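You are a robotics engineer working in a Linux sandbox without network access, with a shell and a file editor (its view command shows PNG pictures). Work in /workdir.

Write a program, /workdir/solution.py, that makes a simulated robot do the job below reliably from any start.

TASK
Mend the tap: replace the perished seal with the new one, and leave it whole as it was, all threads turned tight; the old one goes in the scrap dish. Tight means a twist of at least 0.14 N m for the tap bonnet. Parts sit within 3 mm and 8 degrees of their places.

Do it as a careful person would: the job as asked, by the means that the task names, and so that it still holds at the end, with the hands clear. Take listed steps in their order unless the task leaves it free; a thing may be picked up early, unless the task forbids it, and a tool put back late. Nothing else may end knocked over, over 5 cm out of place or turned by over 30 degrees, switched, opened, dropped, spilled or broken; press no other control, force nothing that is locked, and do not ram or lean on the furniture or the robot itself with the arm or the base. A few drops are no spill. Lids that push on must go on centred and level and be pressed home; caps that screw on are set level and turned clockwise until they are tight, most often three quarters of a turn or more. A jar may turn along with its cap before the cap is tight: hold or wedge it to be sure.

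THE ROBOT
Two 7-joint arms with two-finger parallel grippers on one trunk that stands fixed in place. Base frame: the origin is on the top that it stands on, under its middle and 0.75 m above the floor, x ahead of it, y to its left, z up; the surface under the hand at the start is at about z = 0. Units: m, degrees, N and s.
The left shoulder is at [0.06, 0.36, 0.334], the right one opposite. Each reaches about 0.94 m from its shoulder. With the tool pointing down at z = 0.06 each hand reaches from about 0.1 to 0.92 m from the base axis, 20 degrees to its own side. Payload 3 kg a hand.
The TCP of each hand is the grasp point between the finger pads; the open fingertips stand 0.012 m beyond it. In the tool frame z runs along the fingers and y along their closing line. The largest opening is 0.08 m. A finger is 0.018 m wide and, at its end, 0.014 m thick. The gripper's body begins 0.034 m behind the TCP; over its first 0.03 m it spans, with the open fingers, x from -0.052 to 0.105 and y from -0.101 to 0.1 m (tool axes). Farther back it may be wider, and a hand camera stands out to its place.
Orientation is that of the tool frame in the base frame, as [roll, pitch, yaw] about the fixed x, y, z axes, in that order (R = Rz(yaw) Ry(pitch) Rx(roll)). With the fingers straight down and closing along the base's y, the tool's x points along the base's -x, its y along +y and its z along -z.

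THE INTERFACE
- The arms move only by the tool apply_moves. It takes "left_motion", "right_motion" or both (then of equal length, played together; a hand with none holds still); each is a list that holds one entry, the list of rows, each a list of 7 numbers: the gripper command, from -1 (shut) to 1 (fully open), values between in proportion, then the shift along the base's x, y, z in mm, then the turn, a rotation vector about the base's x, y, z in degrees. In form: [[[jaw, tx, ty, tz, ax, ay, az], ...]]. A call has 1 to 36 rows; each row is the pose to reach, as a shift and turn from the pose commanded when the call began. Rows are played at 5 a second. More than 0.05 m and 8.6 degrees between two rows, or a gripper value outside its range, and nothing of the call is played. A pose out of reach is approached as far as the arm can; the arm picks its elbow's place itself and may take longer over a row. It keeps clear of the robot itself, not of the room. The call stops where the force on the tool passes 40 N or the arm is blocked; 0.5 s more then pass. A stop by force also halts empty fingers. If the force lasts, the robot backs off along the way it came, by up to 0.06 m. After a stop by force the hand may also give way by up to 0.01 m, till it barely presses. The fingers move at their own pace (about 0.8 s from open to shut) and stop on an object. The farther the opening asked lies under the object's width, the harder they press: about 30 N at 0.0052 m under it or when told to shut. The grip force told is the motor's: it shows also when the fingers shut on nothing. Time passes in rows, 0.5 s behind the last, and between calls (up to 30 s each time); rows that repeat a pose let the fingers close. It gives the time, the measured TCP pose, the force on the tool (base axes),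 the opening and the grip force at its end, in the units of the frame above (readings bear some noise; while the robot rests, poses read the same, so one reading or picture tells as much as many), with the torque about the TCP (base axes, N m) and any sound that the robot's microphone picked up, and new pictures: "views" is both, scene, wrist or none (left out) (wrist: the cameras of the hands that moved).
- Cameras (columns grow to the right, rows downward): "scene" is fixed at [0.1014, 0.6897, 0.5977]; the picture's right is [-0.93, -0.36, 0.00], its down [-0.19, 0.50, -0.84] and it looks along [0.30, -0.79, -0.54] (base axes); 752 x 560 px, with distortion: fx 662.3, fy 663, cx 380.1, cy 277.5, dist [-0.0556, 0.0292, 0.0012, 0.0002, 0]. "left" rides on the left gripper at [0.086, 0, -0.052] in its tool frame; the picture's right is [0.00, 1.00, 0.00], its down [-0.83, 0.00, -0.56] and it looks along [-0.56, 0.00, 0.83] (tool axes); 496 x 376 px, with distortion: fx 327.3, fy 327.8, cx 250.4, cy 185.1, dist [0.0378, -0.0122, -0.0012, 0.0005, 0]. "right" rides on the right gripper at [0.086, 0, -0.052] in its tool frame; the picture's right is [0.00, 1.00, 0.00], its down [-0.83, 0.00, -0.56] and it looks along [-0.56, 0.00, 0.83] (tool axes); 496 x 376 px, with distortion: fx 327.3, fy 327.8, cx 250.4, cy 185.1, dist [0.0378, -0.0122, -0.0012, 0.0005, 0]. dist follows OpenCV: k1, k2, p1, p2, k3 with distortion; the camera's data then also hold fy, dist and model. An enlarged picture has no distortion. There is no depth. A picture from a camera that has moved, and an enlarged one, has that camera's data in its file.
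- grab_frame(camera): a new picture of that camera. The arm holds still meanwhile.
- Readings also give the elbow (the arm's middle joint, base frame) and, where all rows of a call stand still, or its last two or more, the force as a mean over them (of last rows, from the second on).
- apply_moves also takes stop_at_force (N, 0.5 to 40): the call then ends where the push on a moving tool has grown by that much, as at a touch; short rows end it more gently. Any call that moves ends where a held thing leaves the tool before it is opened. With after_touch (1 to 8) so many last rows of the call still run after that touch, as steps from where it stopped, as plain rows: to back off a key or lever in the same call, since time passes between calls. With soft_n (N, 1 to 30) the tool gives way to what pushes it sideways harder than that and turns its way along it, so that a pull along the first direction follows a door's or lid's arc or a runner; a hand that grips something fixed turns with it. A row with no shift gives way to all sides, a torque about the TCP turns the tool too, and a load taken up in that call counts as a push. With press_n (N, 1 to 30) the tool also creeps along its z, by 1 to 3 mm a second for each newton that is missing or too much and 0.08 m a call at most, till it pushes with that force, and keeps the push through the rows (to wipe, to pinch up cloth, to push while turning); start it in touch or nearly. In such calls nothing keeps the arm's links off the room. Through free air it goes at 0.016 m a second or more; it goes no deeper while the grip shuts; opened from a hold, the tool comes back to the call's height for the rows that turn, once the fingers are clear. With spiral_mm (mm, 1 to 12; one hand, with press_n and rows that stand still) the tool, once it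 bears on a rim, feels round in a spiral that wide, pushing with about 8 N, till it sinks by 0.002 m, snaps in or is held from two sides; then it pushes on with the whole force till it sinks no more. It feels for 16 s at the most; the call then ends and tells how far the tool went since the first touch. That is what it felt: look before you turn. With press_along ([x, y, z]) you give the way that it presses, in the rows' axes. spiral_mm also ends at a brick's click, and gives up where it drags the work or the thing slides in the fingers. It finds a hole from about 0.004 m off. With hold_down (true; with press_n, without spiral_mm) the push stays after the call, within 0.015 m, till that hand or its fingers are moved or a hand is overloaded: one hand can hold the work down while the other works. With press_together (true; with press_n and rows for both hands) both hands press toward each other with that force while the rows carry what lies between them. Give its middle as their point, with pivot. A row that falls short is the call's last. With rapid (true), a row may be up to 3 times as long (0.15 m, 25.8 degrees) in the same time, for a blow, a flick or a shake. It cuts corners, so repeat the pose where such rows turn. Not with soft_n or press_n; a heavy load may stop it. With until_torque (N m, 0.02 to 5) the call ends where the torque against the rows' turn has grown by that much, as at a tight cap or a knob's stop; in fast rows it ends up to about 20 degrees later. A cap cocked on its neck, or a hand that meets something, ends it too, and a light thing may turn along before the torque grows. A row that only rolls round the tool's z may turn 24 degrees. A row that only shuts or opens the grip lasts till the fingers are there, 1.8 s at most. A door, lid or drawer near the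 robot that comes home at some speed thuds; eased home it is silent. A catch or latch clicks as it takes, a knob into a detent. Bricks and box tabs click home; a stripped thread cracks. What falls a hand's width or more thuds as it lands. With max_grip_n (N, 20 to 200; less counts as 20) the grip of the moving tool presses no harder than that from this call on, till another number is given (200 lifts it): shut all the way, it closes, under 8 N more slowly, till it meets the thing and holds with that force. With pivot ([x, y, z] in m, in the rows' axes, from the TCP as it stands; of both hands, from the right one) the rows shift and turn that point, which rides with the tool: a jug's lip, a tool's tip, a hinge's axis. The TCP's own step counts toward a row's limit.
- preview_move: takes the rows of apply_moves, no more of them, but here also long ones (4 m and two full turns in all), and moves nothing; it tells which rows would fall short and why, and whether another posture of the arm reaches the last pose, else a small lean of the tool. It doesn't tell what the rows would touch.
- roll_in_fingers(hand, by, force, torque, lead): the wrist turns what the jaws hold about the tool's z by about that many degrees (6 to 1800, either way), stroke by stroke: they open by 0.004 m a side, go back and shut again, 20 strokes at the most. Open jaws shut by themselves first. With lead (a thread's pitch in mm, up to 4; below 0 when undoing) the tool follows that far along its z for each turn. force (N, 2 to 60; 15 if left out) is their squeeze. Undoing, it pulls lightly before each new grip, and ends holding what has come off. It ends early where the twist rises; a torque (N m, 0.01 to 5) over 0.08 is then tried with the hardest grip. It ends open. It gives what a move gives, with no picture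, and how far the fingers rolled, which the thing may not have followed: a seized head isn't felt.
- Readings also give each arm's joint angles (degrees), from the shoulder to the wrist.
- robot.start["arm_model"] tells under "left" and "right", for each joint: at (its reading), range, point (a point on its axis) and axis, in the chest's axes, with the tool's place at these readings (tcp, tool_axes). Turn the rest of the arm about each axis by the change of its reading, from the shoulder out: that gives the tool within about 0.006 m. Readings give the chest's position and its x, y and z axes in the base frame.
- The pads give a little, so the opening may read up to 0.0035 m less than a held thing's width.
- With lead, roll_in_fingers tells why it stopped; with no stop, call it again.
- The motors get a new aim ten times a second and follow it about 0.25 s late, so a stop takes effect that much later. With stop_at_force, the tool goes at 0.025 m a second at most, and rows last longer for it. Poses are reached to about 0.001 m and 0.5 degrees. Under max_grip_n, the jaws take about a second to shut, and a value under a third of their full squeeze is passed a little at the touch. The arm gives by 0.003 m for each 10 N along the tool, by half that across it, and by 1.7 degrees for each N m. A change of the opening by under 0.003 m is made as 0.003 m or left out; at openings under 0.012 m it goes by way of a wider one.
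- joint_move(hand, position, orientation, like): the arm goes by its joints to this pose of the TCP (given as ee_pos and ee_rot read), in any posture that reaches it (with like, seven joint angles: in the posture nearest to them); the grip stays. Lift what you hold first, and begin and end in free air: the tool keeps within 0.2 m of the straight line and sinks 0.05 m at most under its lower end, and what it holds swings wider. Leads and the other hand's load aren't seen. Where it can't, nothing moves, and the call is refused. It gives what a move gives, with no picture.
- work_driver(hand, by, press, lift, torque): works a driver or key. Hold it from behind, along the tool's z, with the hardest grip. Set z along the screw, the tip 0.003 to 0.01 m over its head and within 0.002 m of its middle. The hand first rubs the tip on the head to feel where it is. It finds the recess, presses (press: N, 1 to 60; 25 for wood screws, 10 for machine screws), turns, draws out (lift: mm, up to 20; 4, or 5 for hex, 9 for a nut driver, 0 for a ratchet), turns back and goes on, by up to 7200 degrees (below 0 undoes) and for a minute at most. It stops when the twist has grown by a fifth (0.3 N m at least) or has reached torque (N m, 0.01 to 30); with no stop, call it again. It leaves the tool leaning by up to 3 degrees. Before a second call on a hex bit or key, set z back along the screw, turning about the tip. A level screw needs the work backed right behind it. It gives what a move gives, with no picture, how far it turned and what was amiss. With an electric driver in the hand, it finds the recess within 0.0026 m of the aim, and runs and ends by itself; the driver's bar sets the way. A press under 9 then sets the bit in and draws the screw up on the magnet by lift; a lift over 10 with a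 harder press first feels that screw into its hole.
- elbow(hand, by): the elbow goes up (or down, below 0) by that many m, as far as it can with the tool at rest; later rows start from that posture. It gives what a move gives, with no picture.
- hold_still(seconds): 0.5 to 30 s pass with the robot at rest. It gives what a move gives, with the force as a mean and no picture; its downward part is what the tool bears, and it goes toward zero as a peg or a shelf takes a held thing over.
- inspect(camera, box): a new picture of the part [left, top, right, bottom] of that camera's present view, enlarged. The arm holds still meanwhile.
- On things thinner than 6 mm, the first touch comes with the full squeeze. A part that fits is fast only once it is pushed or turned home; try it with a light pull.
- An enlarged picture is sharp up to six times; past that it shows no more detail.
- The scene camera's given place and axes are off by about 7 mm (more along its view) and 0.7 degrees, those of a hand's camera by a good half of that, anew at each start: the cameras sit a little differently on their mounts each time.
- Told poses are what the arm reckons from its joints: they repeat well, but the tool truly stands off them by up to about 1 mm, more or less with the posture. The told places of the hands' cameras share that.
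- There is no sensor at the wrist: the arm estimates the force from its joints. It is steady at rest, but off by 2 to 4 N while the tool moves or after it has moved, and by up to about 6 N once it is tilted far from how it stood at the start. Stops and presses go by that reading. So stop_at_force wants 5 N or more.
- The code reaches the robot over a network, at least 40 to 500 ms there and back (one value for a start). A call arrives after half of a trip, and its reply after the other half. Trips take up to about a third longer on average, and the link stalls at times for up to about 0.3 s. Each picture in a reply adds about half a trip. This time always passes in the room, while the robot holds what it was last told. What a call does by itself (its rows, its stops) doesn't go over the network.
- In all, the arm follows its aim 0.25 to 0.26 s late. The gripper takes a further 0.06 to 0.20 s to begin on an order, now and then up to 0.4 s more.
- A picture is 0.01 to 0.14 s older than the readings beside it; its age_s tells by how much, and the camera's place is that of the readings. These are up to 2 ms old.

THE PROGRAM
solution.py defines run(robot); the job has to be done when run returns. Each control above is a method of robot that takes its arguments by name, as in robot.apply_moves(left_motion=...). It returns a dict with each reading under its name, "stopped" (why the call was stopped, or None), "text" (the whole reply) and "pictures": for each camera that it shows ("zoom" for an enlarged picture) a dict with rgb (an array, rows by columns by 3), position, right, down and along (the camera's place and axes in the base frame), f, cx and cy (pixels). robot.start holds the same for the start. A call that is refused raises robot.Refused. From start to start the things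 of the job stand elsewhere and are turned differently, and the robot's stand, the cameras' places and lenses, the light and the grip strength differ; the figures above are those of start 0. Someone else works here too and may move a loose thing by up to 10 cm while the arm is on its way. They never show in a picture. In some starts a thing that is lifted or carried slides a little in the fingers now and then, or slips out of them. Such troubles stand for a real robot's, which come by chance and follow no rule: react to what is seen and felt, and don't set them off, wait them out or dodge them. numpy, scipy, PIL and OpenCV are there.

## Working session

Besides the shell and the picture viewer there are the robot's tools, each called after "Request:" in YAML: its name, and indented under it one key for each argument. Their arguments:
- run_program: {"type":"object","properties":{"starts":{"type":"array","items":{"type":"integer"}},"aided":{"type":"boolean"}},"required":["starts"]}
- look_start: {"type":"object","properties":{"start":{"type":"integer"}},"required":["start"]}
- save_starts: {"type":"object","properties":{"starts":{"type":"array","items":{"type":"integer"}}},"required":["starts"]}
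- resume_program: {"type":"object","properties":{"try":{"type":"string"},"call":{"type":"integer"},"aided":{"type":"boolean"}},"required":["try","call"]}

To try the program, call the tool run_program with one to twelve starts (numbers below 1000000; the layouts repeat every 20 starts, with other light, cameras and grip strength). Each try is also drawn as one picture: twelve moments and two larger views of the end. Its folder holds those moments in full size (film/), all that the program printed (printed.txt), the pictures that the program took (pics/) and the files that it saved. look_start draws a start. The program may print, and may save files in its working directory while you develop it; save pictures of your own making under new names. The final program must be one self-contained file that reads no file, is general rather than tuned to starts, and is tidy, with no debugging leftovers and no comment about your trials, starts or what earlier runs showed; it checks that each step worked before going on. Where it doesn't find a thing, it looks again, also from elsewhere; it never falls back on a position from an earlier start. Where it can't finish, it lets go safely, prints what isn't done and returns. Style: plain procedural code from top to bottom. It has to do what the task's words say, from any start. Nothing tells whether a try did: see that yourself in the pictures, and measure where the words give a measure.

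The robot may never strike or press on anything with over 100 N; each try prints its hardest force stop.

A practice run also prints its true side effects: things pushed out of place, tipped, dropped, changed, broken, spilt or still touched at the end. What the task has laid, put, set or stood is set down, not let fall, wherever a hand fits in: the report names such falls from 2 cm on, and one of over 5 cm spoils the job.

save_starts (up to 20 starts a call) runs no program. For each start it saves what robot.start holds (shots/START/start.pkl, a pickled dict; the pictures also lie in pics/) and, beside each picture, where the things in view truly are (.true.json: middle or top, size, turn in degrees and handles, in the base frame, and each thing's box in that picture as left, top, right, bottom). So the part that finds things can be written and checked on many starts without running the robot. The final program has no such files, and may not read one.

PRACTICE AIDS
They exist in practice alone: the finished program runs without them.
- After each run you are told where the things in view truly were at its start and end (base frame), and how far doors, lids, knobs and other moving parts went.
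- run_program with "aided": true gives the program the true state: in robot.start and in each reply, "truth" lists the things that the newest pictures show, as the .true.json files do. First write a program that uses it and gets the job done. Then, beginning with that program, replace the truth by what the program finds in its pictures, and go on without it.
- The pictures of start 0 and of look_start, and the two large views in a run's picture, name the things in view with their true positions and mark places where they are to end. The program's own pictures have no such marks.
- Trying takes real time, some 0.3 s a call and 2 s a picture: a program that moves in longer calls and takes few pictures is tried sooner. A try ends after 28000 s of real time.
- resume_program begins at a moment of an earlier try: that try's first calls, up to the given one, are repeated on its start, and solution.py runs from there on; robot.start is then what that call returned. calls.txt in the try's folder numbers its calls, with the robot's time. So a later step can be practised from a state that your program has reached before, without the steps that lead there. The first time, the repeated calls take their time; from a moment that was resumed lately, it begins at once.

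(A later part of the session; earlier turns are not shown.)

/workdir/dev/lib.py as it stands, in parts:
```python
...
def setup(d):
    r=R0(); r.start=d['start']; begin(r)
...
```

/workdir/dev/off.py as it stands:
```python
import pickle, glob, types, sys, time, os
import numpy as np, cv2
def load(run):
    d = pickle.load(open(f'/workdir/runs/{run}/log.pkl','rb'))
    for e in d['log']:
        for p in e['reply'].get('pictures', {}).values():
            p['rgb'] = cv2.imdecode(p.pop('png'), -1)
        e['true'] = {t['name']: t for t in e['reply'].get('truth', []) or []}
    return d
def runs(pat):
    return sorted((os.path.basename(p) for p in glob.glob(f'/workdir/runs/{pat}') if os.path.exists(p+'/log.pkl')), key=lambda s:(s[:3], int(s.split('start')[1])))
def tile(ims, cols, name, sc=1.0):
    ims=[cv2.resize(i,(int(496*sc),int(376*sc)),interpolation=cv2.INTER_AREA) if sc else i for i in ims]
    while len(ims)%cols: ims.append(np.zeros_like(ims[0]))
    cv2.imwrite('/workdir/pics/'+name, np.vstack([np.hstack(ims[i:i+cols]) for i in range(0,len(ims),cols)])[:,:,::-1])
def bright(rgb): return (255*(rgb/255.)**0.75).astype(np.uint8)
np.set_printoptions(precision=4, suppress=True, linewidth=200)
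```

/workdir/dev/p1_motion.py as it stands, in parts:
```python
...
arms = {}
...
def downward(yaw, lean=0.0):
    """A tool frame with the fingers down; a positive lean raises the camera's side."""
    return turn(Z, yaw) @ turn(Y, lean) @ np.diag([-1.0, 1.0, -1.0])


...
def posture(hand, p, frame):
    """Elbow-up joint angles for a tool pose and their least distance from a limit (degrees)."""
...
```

View /workdir/pics/a.png

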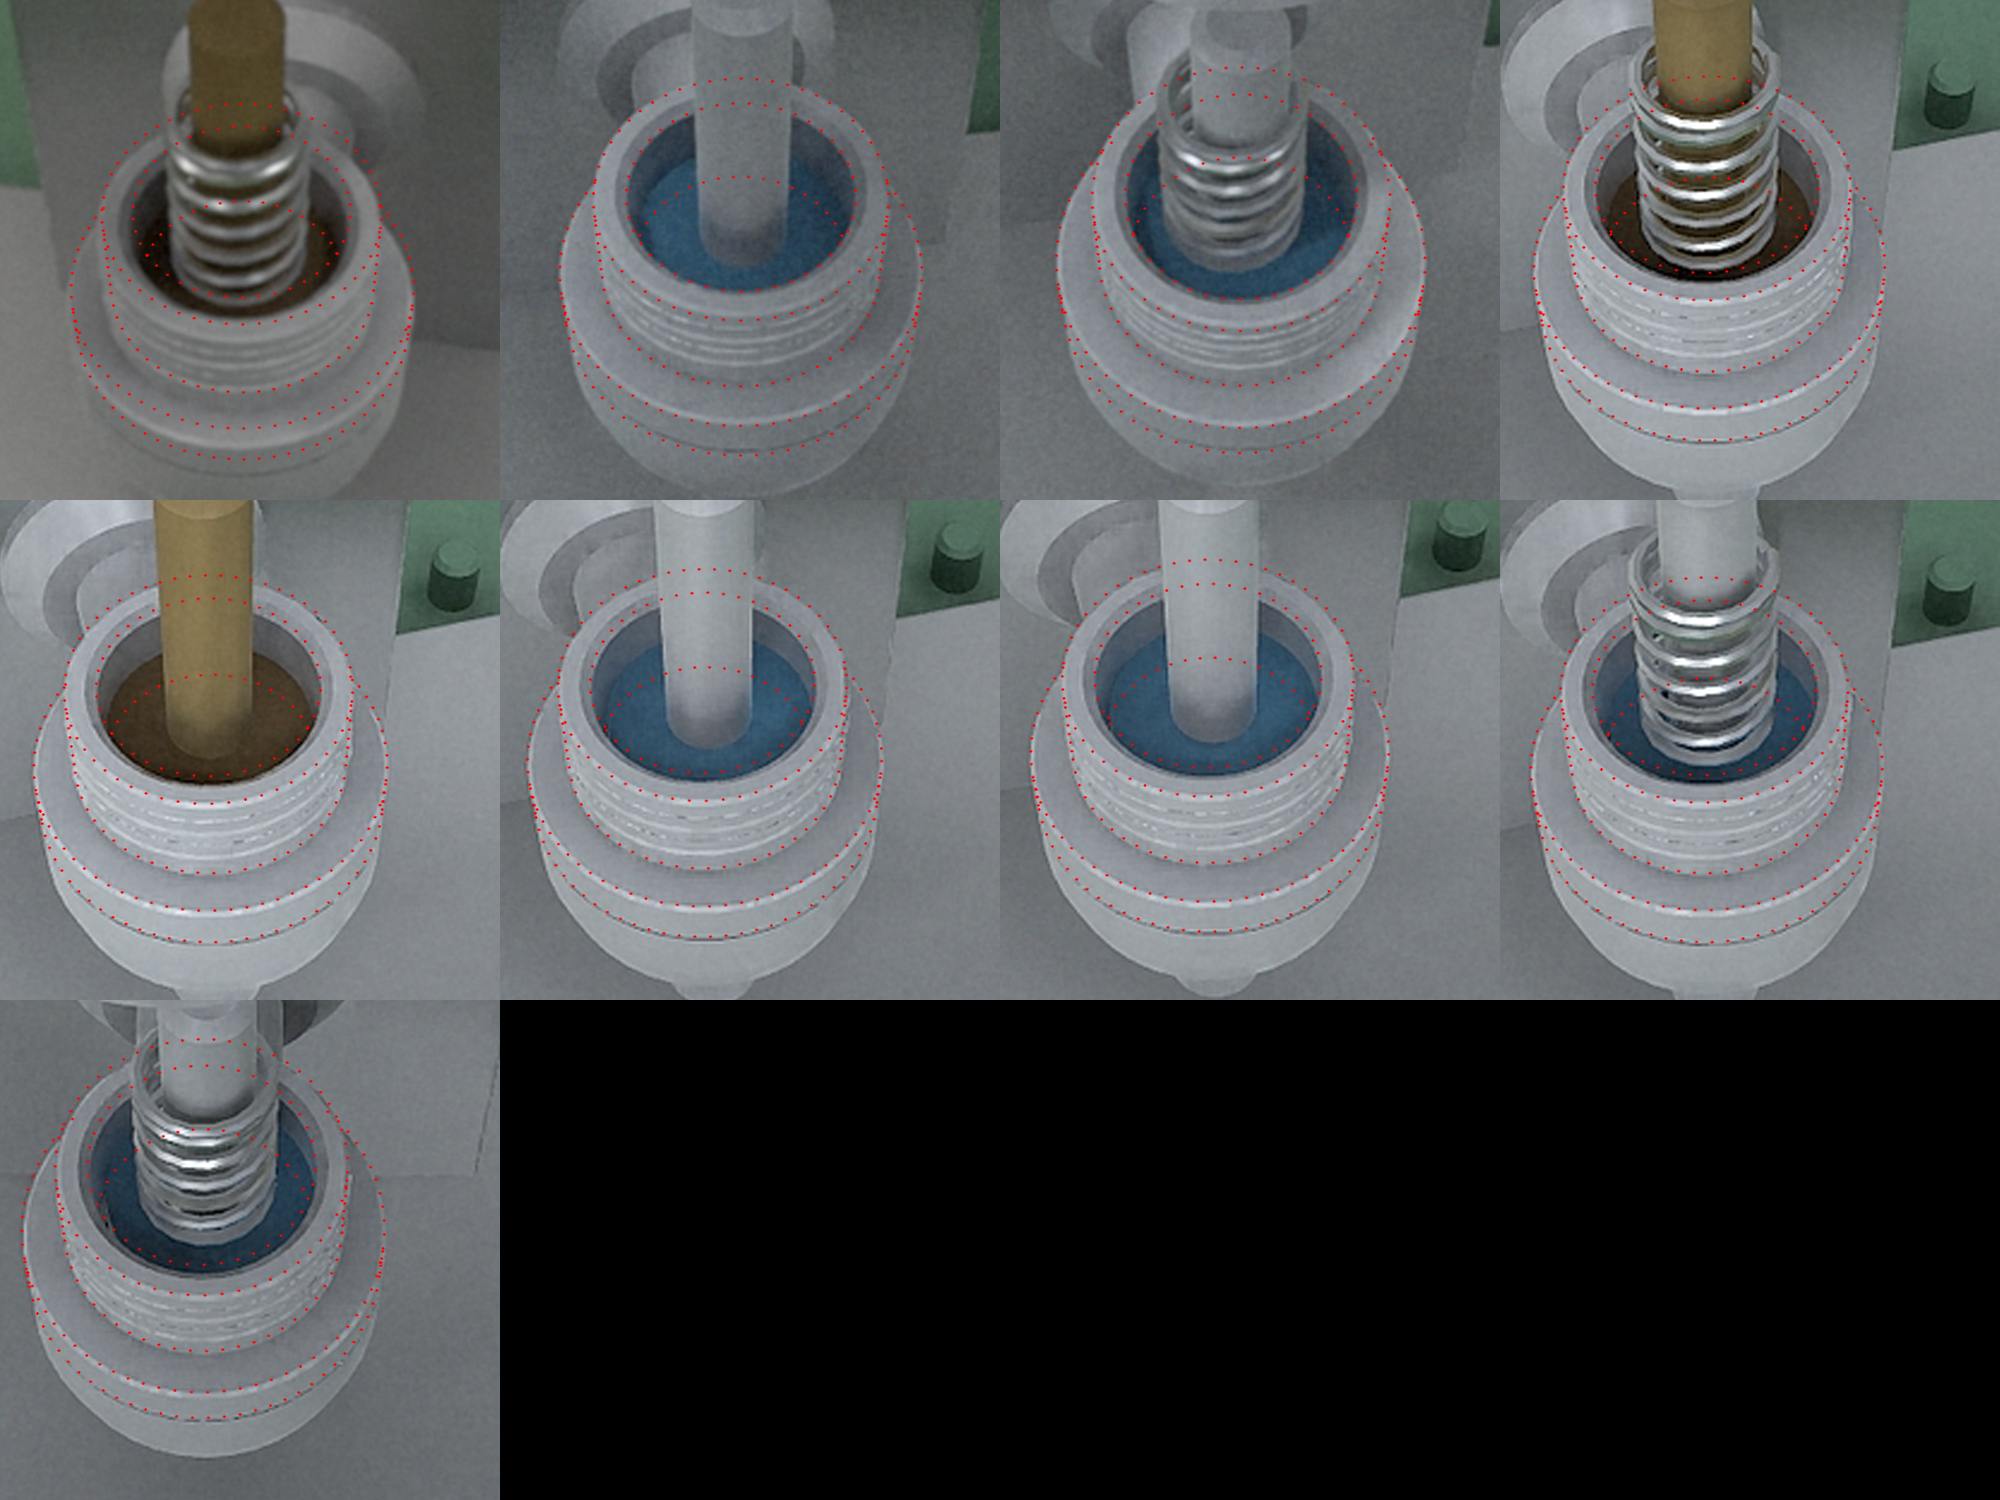

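```bash
cd /workdir && for s in 0 2 3 18; do echo start $s; grep -B7 -A2 "tight after" runs/008_start$s/trace.txt | cut -c1-170; done; grep -A14 "engage at" runs/008_start2/trace.txt | cut -c1-220; cd dev; export OMP_NUM_THREADS=1 OPENBLAS_NUM_THREADS=1; python - <<'E'
from lib import *
d=load('008_start0'); setup(d)
m=arms['left']['model']; print(m['at'],m['range'],m['point'],m['axis'],m['tcp'],sep='\n')
t=time.time()
for y in range(0,360,30): print(y,[round(posture('left',np.array([.3,yy,.02]),downward(y,l))[1]) for yy in (.1,-.05,-.2) for l in (0,48,-35)])
print((time.time()-t)/108)
print([ (r,load(r)['start']['left_ee_pos'],load(r)['start']['right_ee_pos']) for r in runs('008*')])
E
```

```text
start 0
#151 274s roll l [0.3389, -0.0171, 0.1379] [179.7, 0.0, 11.4] F [-2.5, 2.1, 5.2] Tz -0.09 o 0.0086 21.2 j [13, 9, 39, 144, -11, 30, -107]
#152 275s roll l [0.3389, -0.017, 0.1378] [179.8, 0.0, 1.8] F [-3.6, 0.2, 5.8] Tz -0.14 o 0.0086 21.0 j [12, 9, 40, 144, -12, 30, -117]
#153 276s roll l [0.3389, -0.0168, 0.138] [179.8, 0.1, -8.2] F [-3.0, 0.3, 3.9] Tz 0.2 o 0.0086 21.3 j [10, 9, 42, 143, -12, 30, -126]
#154 278s jaws l [0.3388, -0.0167, 0.1379] [179.8, 0.0, -8.1] F [1.1, 0.5, 0.2] Tz 0.04 o 0.0357 0.1 j [10, 9, 42, 143, -12, 30, -126]
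#155 280s roll l [0.34, -0.0172, 0.1375] [179.9, -0.3, 172.0] F [-1.7, 1.8, 0.9] Tz -0.03 o 0.0357 0.1 j [31, 8, 22, 143, -6, 30, 49]
#156 282s jaws l [0.3393, -0.0167, 0.1374] [179.9, -0.3, 171.7] F [0.0, 2.6, 0.5] Tz 0.04 o 0.0086 20.2 j [31, 8, 22, 143, -6, 30, 49]
#157 284s roll l [0.3397, -0.0168, 0.1373] [-179.9, -0.3, 162.1] F [0.7, 0.1, 0.9] Tz 0.28 o 0.0107 19.6 j [30, 8, 23, 143, -6, 30, 39]
tight after 1080
#158 285s release/jaws l [0.3396, -0.0168, 0.1373] [179.7, 0.1, 161.6] F [1.1, 1.8, 0.6] Tz -0.14 o 0.0338 0.1 j [30, 8, 23, 143, -6, 30, 40]
#159 286s release/go l [0.3396, -0.0169, 0.1877] [179.8, -0.4, 161.6] F [0.5, 1.4, -1.3] Tz -0.24 o 0.0338 0.0 j [29, 0, 24, 142, 0, 38, 35]
start 2
   ! ['head pan, tilt: [1.0, 59.9]']
#133 268s roll l [0.2427, -0.0158, 0.1368] [-179.8, 0.3, 161.3] F [-0.6, 2.1, -3.5] Tz -0.1 o 0.0365 0.0 j [31, 0, 33, 153, 0, 26, 46]
   ! ['head pan, tilt: [1.0, 59.9]']
#134 271s jaws l [0.2428, -0.0158, 0.1367] [180.0, 0.7, 161.3] F [-1.0, 2.9, -2.8] Tz -0.11 o 0.0166 18.0 j [31, 0, 33, 153, -1, 26, 46]
   ! ['head pan, tilt: [1.0, 59.9]']
#135 272s roll l [0.2427, -0.0157, 0.1366] [179.9, 1.1, 151.2] F [0.2, 4.1, -2.0] Tz -0.18 o 0.0166 18.0 j [31, 0, 33, 154, -2, 25, 37]
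   ! ['head pan, tilt: [1.0, 59.9]']
tight after 900
#136 273s release/jaws l [0.2427, -0.0157, 0.1366] [179.9, 1.1, 151.2] F [-0.1, 3.4, -2.2] Tz -0.14 o 0.0344 0.1 j [31, 0, 33, 154, -2, 25, 37]
   ! ['head pan, tilt: [1.0, 59.9]']
start 3
start 18
#125 237s roll l [0.2843, -0.1336, 0.1373] [-179.8, -0.1, 159.7] F [1.1, 0.5, 0.8] Tz 0.16 o 0.0364 0.0 j [37, 19, 28, 129, -15, 36, 56]
#126 239s jaws l [0.284, -0.1341, 0.1375] [180.0, 0.4, 159.1] F [-0.3, -0.7, 1.2] Tz -0.02 o 0.0163 20.6 j [37, 19, 28, 129, -16, 35, 56]
#127 242s roll l [0.2842, -0.1342, 0.137] [179.9, 0.6, -21.0] F [0.4, -0.8, 0.4] Tz 0.12 o 0.0163 20.7 j [7, 32, 59, 126, -40, 44, -108]
#128 243s jaws l [0.2842, -0.1342, 0.137] [179.9, 0.6, -20.9] F [0.4, 0.5, 0.4] Tz 0.09 o 0.0364 0.0 j [7, 32, 59, 126, -40, 44, -108]
#129 246s roll l [0.2842, -0.1339, 0.1367] [179.9, 0.2, 159.4] F [0.4, -0.8, 1.1] Tz 0.16 o 0.0364 0.1 j [38, 18, 27, 129, -15, 35, 55]
#130 248s jaws l [0.2839, -0.1341, 0.1365] [-180.0, 0.2, 159.0] F [0.0, -1.0, 0.6] Tz -0.04 o 0.0163 20.5 j [38, 19, 27, 129, -15, 35, 55]
#131 249s roll l [0.2839, -0.134, 0.1364] [180.0, 0.2, 149.2] F [-0.4, 0.3, 0.9] Tz 0.0 o 0.0163 20.1 j [37, 19, 28, 129, -16, 35, 46]
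tight after 900
#132 250s release/jaws l [0.2839, -0.134, 0.1364] [180.0, 0.2, 149.2] F [0.0, 0.2, 0.8] Tz 0.02 o 0.0343 0.1 j [37, 19, 28, 129, -16, 35, 46]
#133 252s release/go l [0.2842, -0.1343, 0.1865] [180.0, 0.2, 149.2] F [-0.4, 1.2, 0.1] Tz 0.13 o 0.0343 0.1 j [35, 12, 31, 128, -10, 41, 42]
engage at -19.0 orig -77.0
#115 230s roll l [0.2433, -0.0158, 0.1449] [-179.9, 0.0, -19.2] F [-2.1, 4.6, 5.3] Tz -0.1 o 0.0086 30.8 j [30, -1, 34, 153, 1, 28, -136]
   ! ['head pan, tilt: [1.0, 59.9]']
#116 232s jaws l [0.2433, -0.0158, 0.1449] [-179.9, 0.0, -19.2] F [-0.9, 2.5, -0.6] Tz -0.1 o 0.0357 0.0 j [30, -1, 34, 153, 1, 28, -136]
   ! ['head pan, tilt: [1.0, 59.9]']
#117 234s roll l [0.2432, -0.0162, 0.1423] [179.8, 0.2, 161.2] F [1.8, 1.9, -1.0] Tz -0.23 o 0.0357 0.0 j [28, -1, 36, 153, 0, 28, 45]
   ! ['head pan, tilt: [1.0, 59.9]']
#118 236s jaws l [0.2433, -0.016, 0.1423] [179.8, 0.2, 161.0] F [1.0, 1.8, -1.6] Tz -0.2 o 0.0086 21.7 j [28, -1, 36, 153, 1, 28, 45]
   ! ['head pan, tilt: [1.0, 59.9]']
#119 239s roll l [0.2428, -0.0158, 0.1416] [180.0, 0.2, -19.1] F [-2.5, 5.2, 5.7] Tz -0.01 o 0.0086 22.0 j [29, -1, 35, 153, 1, 28, -136]
   ! ['head pan, tilt: [1.0, 59.9]']
#120 241s jaws l [0.2428, -0.0158, 0.1416] [180.0, 0.2, -19.1] F [-1.2, 2.7, -0.8] Tz -0.02 o 0.0357 0.1 j [29, -1, 35, 153, 1, 28, -136]
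   ! ['head pan, tilt: [1.0, 59.9]']
#121 243s roll l [0.2429, -0.0156, 0.1403] [179.8, 0.4, 161.3] F [0.3, 2.6, -1.9] Tz -0.16 o 0.0357 0.1 j [28, 0, 36, 153, 0, 27, 46]
   ! ['head pan, tilt: [1.0, 59.9]']
[ 12.75 -10.07   5.5  123.51   1.03  66.55  17.8 ]
[[-164.  164.]
 [ -99.   99.]
 [-164.  164.]
 [   6.  174.]
 [-164.  164.]
 [ -33.  179.]
 [-209.  119.]]
[[0.06   0.36   0.    ]
 [0.06   0.36   0.    ]
 [0.0061 0.3722 0.3112]
 [0.0832 0.3466 0.3255]
 [0.4495 0.2278 0.2481]
 [0.4495 0.2278 0.2481]
 [0.5333 0.2011 0.1411]]
[[ 0.      0.     -1.    ]
 [ 0.2207  0.9753  0.    ]
 [ 0.1705 -0.0386 -0.9846]
 [ 0.3117  0.95    0.0167]
 [-0.8735  0.2796  0.3985]
 [ 0.3049  0.9524  0.0002]
 [ 0.0006 -0.0004  1.    ]]
[0.5332 0.2011 0.0411]
0 [13, 40, 19, 34, 59, -1, 52, 45, -10]
30 [13, 31, 13, 29, 47, -2, 22, 53, -15]
60 [12, 23, 13, -1, 38, 4, -8, 58, -2]
90 [-14, 17, 17, -1, 28, 15, 6, 0, 14]
120 [13, -45, 25, 29, -31, 29, 36, -11, 33]
150 [13, -37, 34, 34, 27, 42, 59, 49, 45]
180 [13, 18, 32, 34, 38, 51, 59, 57, 51]
210 [13, 24, 26, 34, 47, 43, 59, 50, 57]
240 [13, 33, 22, 34, 59, 38, 59, 40, 57]
270 [13, 41, 20, 34, 55, 32, 59, 29, 12]
300 [13, 46, -26, 34, 53, -11, 59, 24, 8]
330 [13, 46, -23, 34, 55, 15, 59, 34, -12]
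0.001790834797753228
[('008_start0', [0.5332, 0.201, 0.3751], [0.5096, -0.227, 0.3268]), ('008_start1', [0.4977, 0.2685, 0.3341], [0.4651, -0.1384, 0.3393]), ('008_start2', [0.5404, 0.1465, 0.2976], [0.5563, -0.3078, 0.2735]), ('008_start3', [0.4954, 0.238, 0.2722], [0.4827, -0.1882, 0.2776]), ('008_start4', [0.6121, 0.1859, 0.2887], [0.4734, -0.3552, 0.3015]), ('008_start6', [0.577, 0.3817, 0.3352], [0.582, -0.1274, 0.3417]), ('008_start7', [0.5199, 0.2198, 0.3027], [0.5528, -0.2892, 0.3043]), ('008_start8', [0.5776, 0.2373, 0.3793], [0.5163, -0.2317, 0.3318]), ('008_start9', [0.5119, 0.1867, 0.3447], [0.5435, -0.3413, 0.3052]), ('008_start13', [0.569, 0.3779, 0.3707], [0.469, -0.1248, 0.3242]), ('008_start16', [0.4588, 0.4905, 0.365], [0.5507, 0.0984, 0.3354]), ('008_start18', [0.536, 0.0622, 0.3704], [0.4462, -0.3509, 0.3407])]
```

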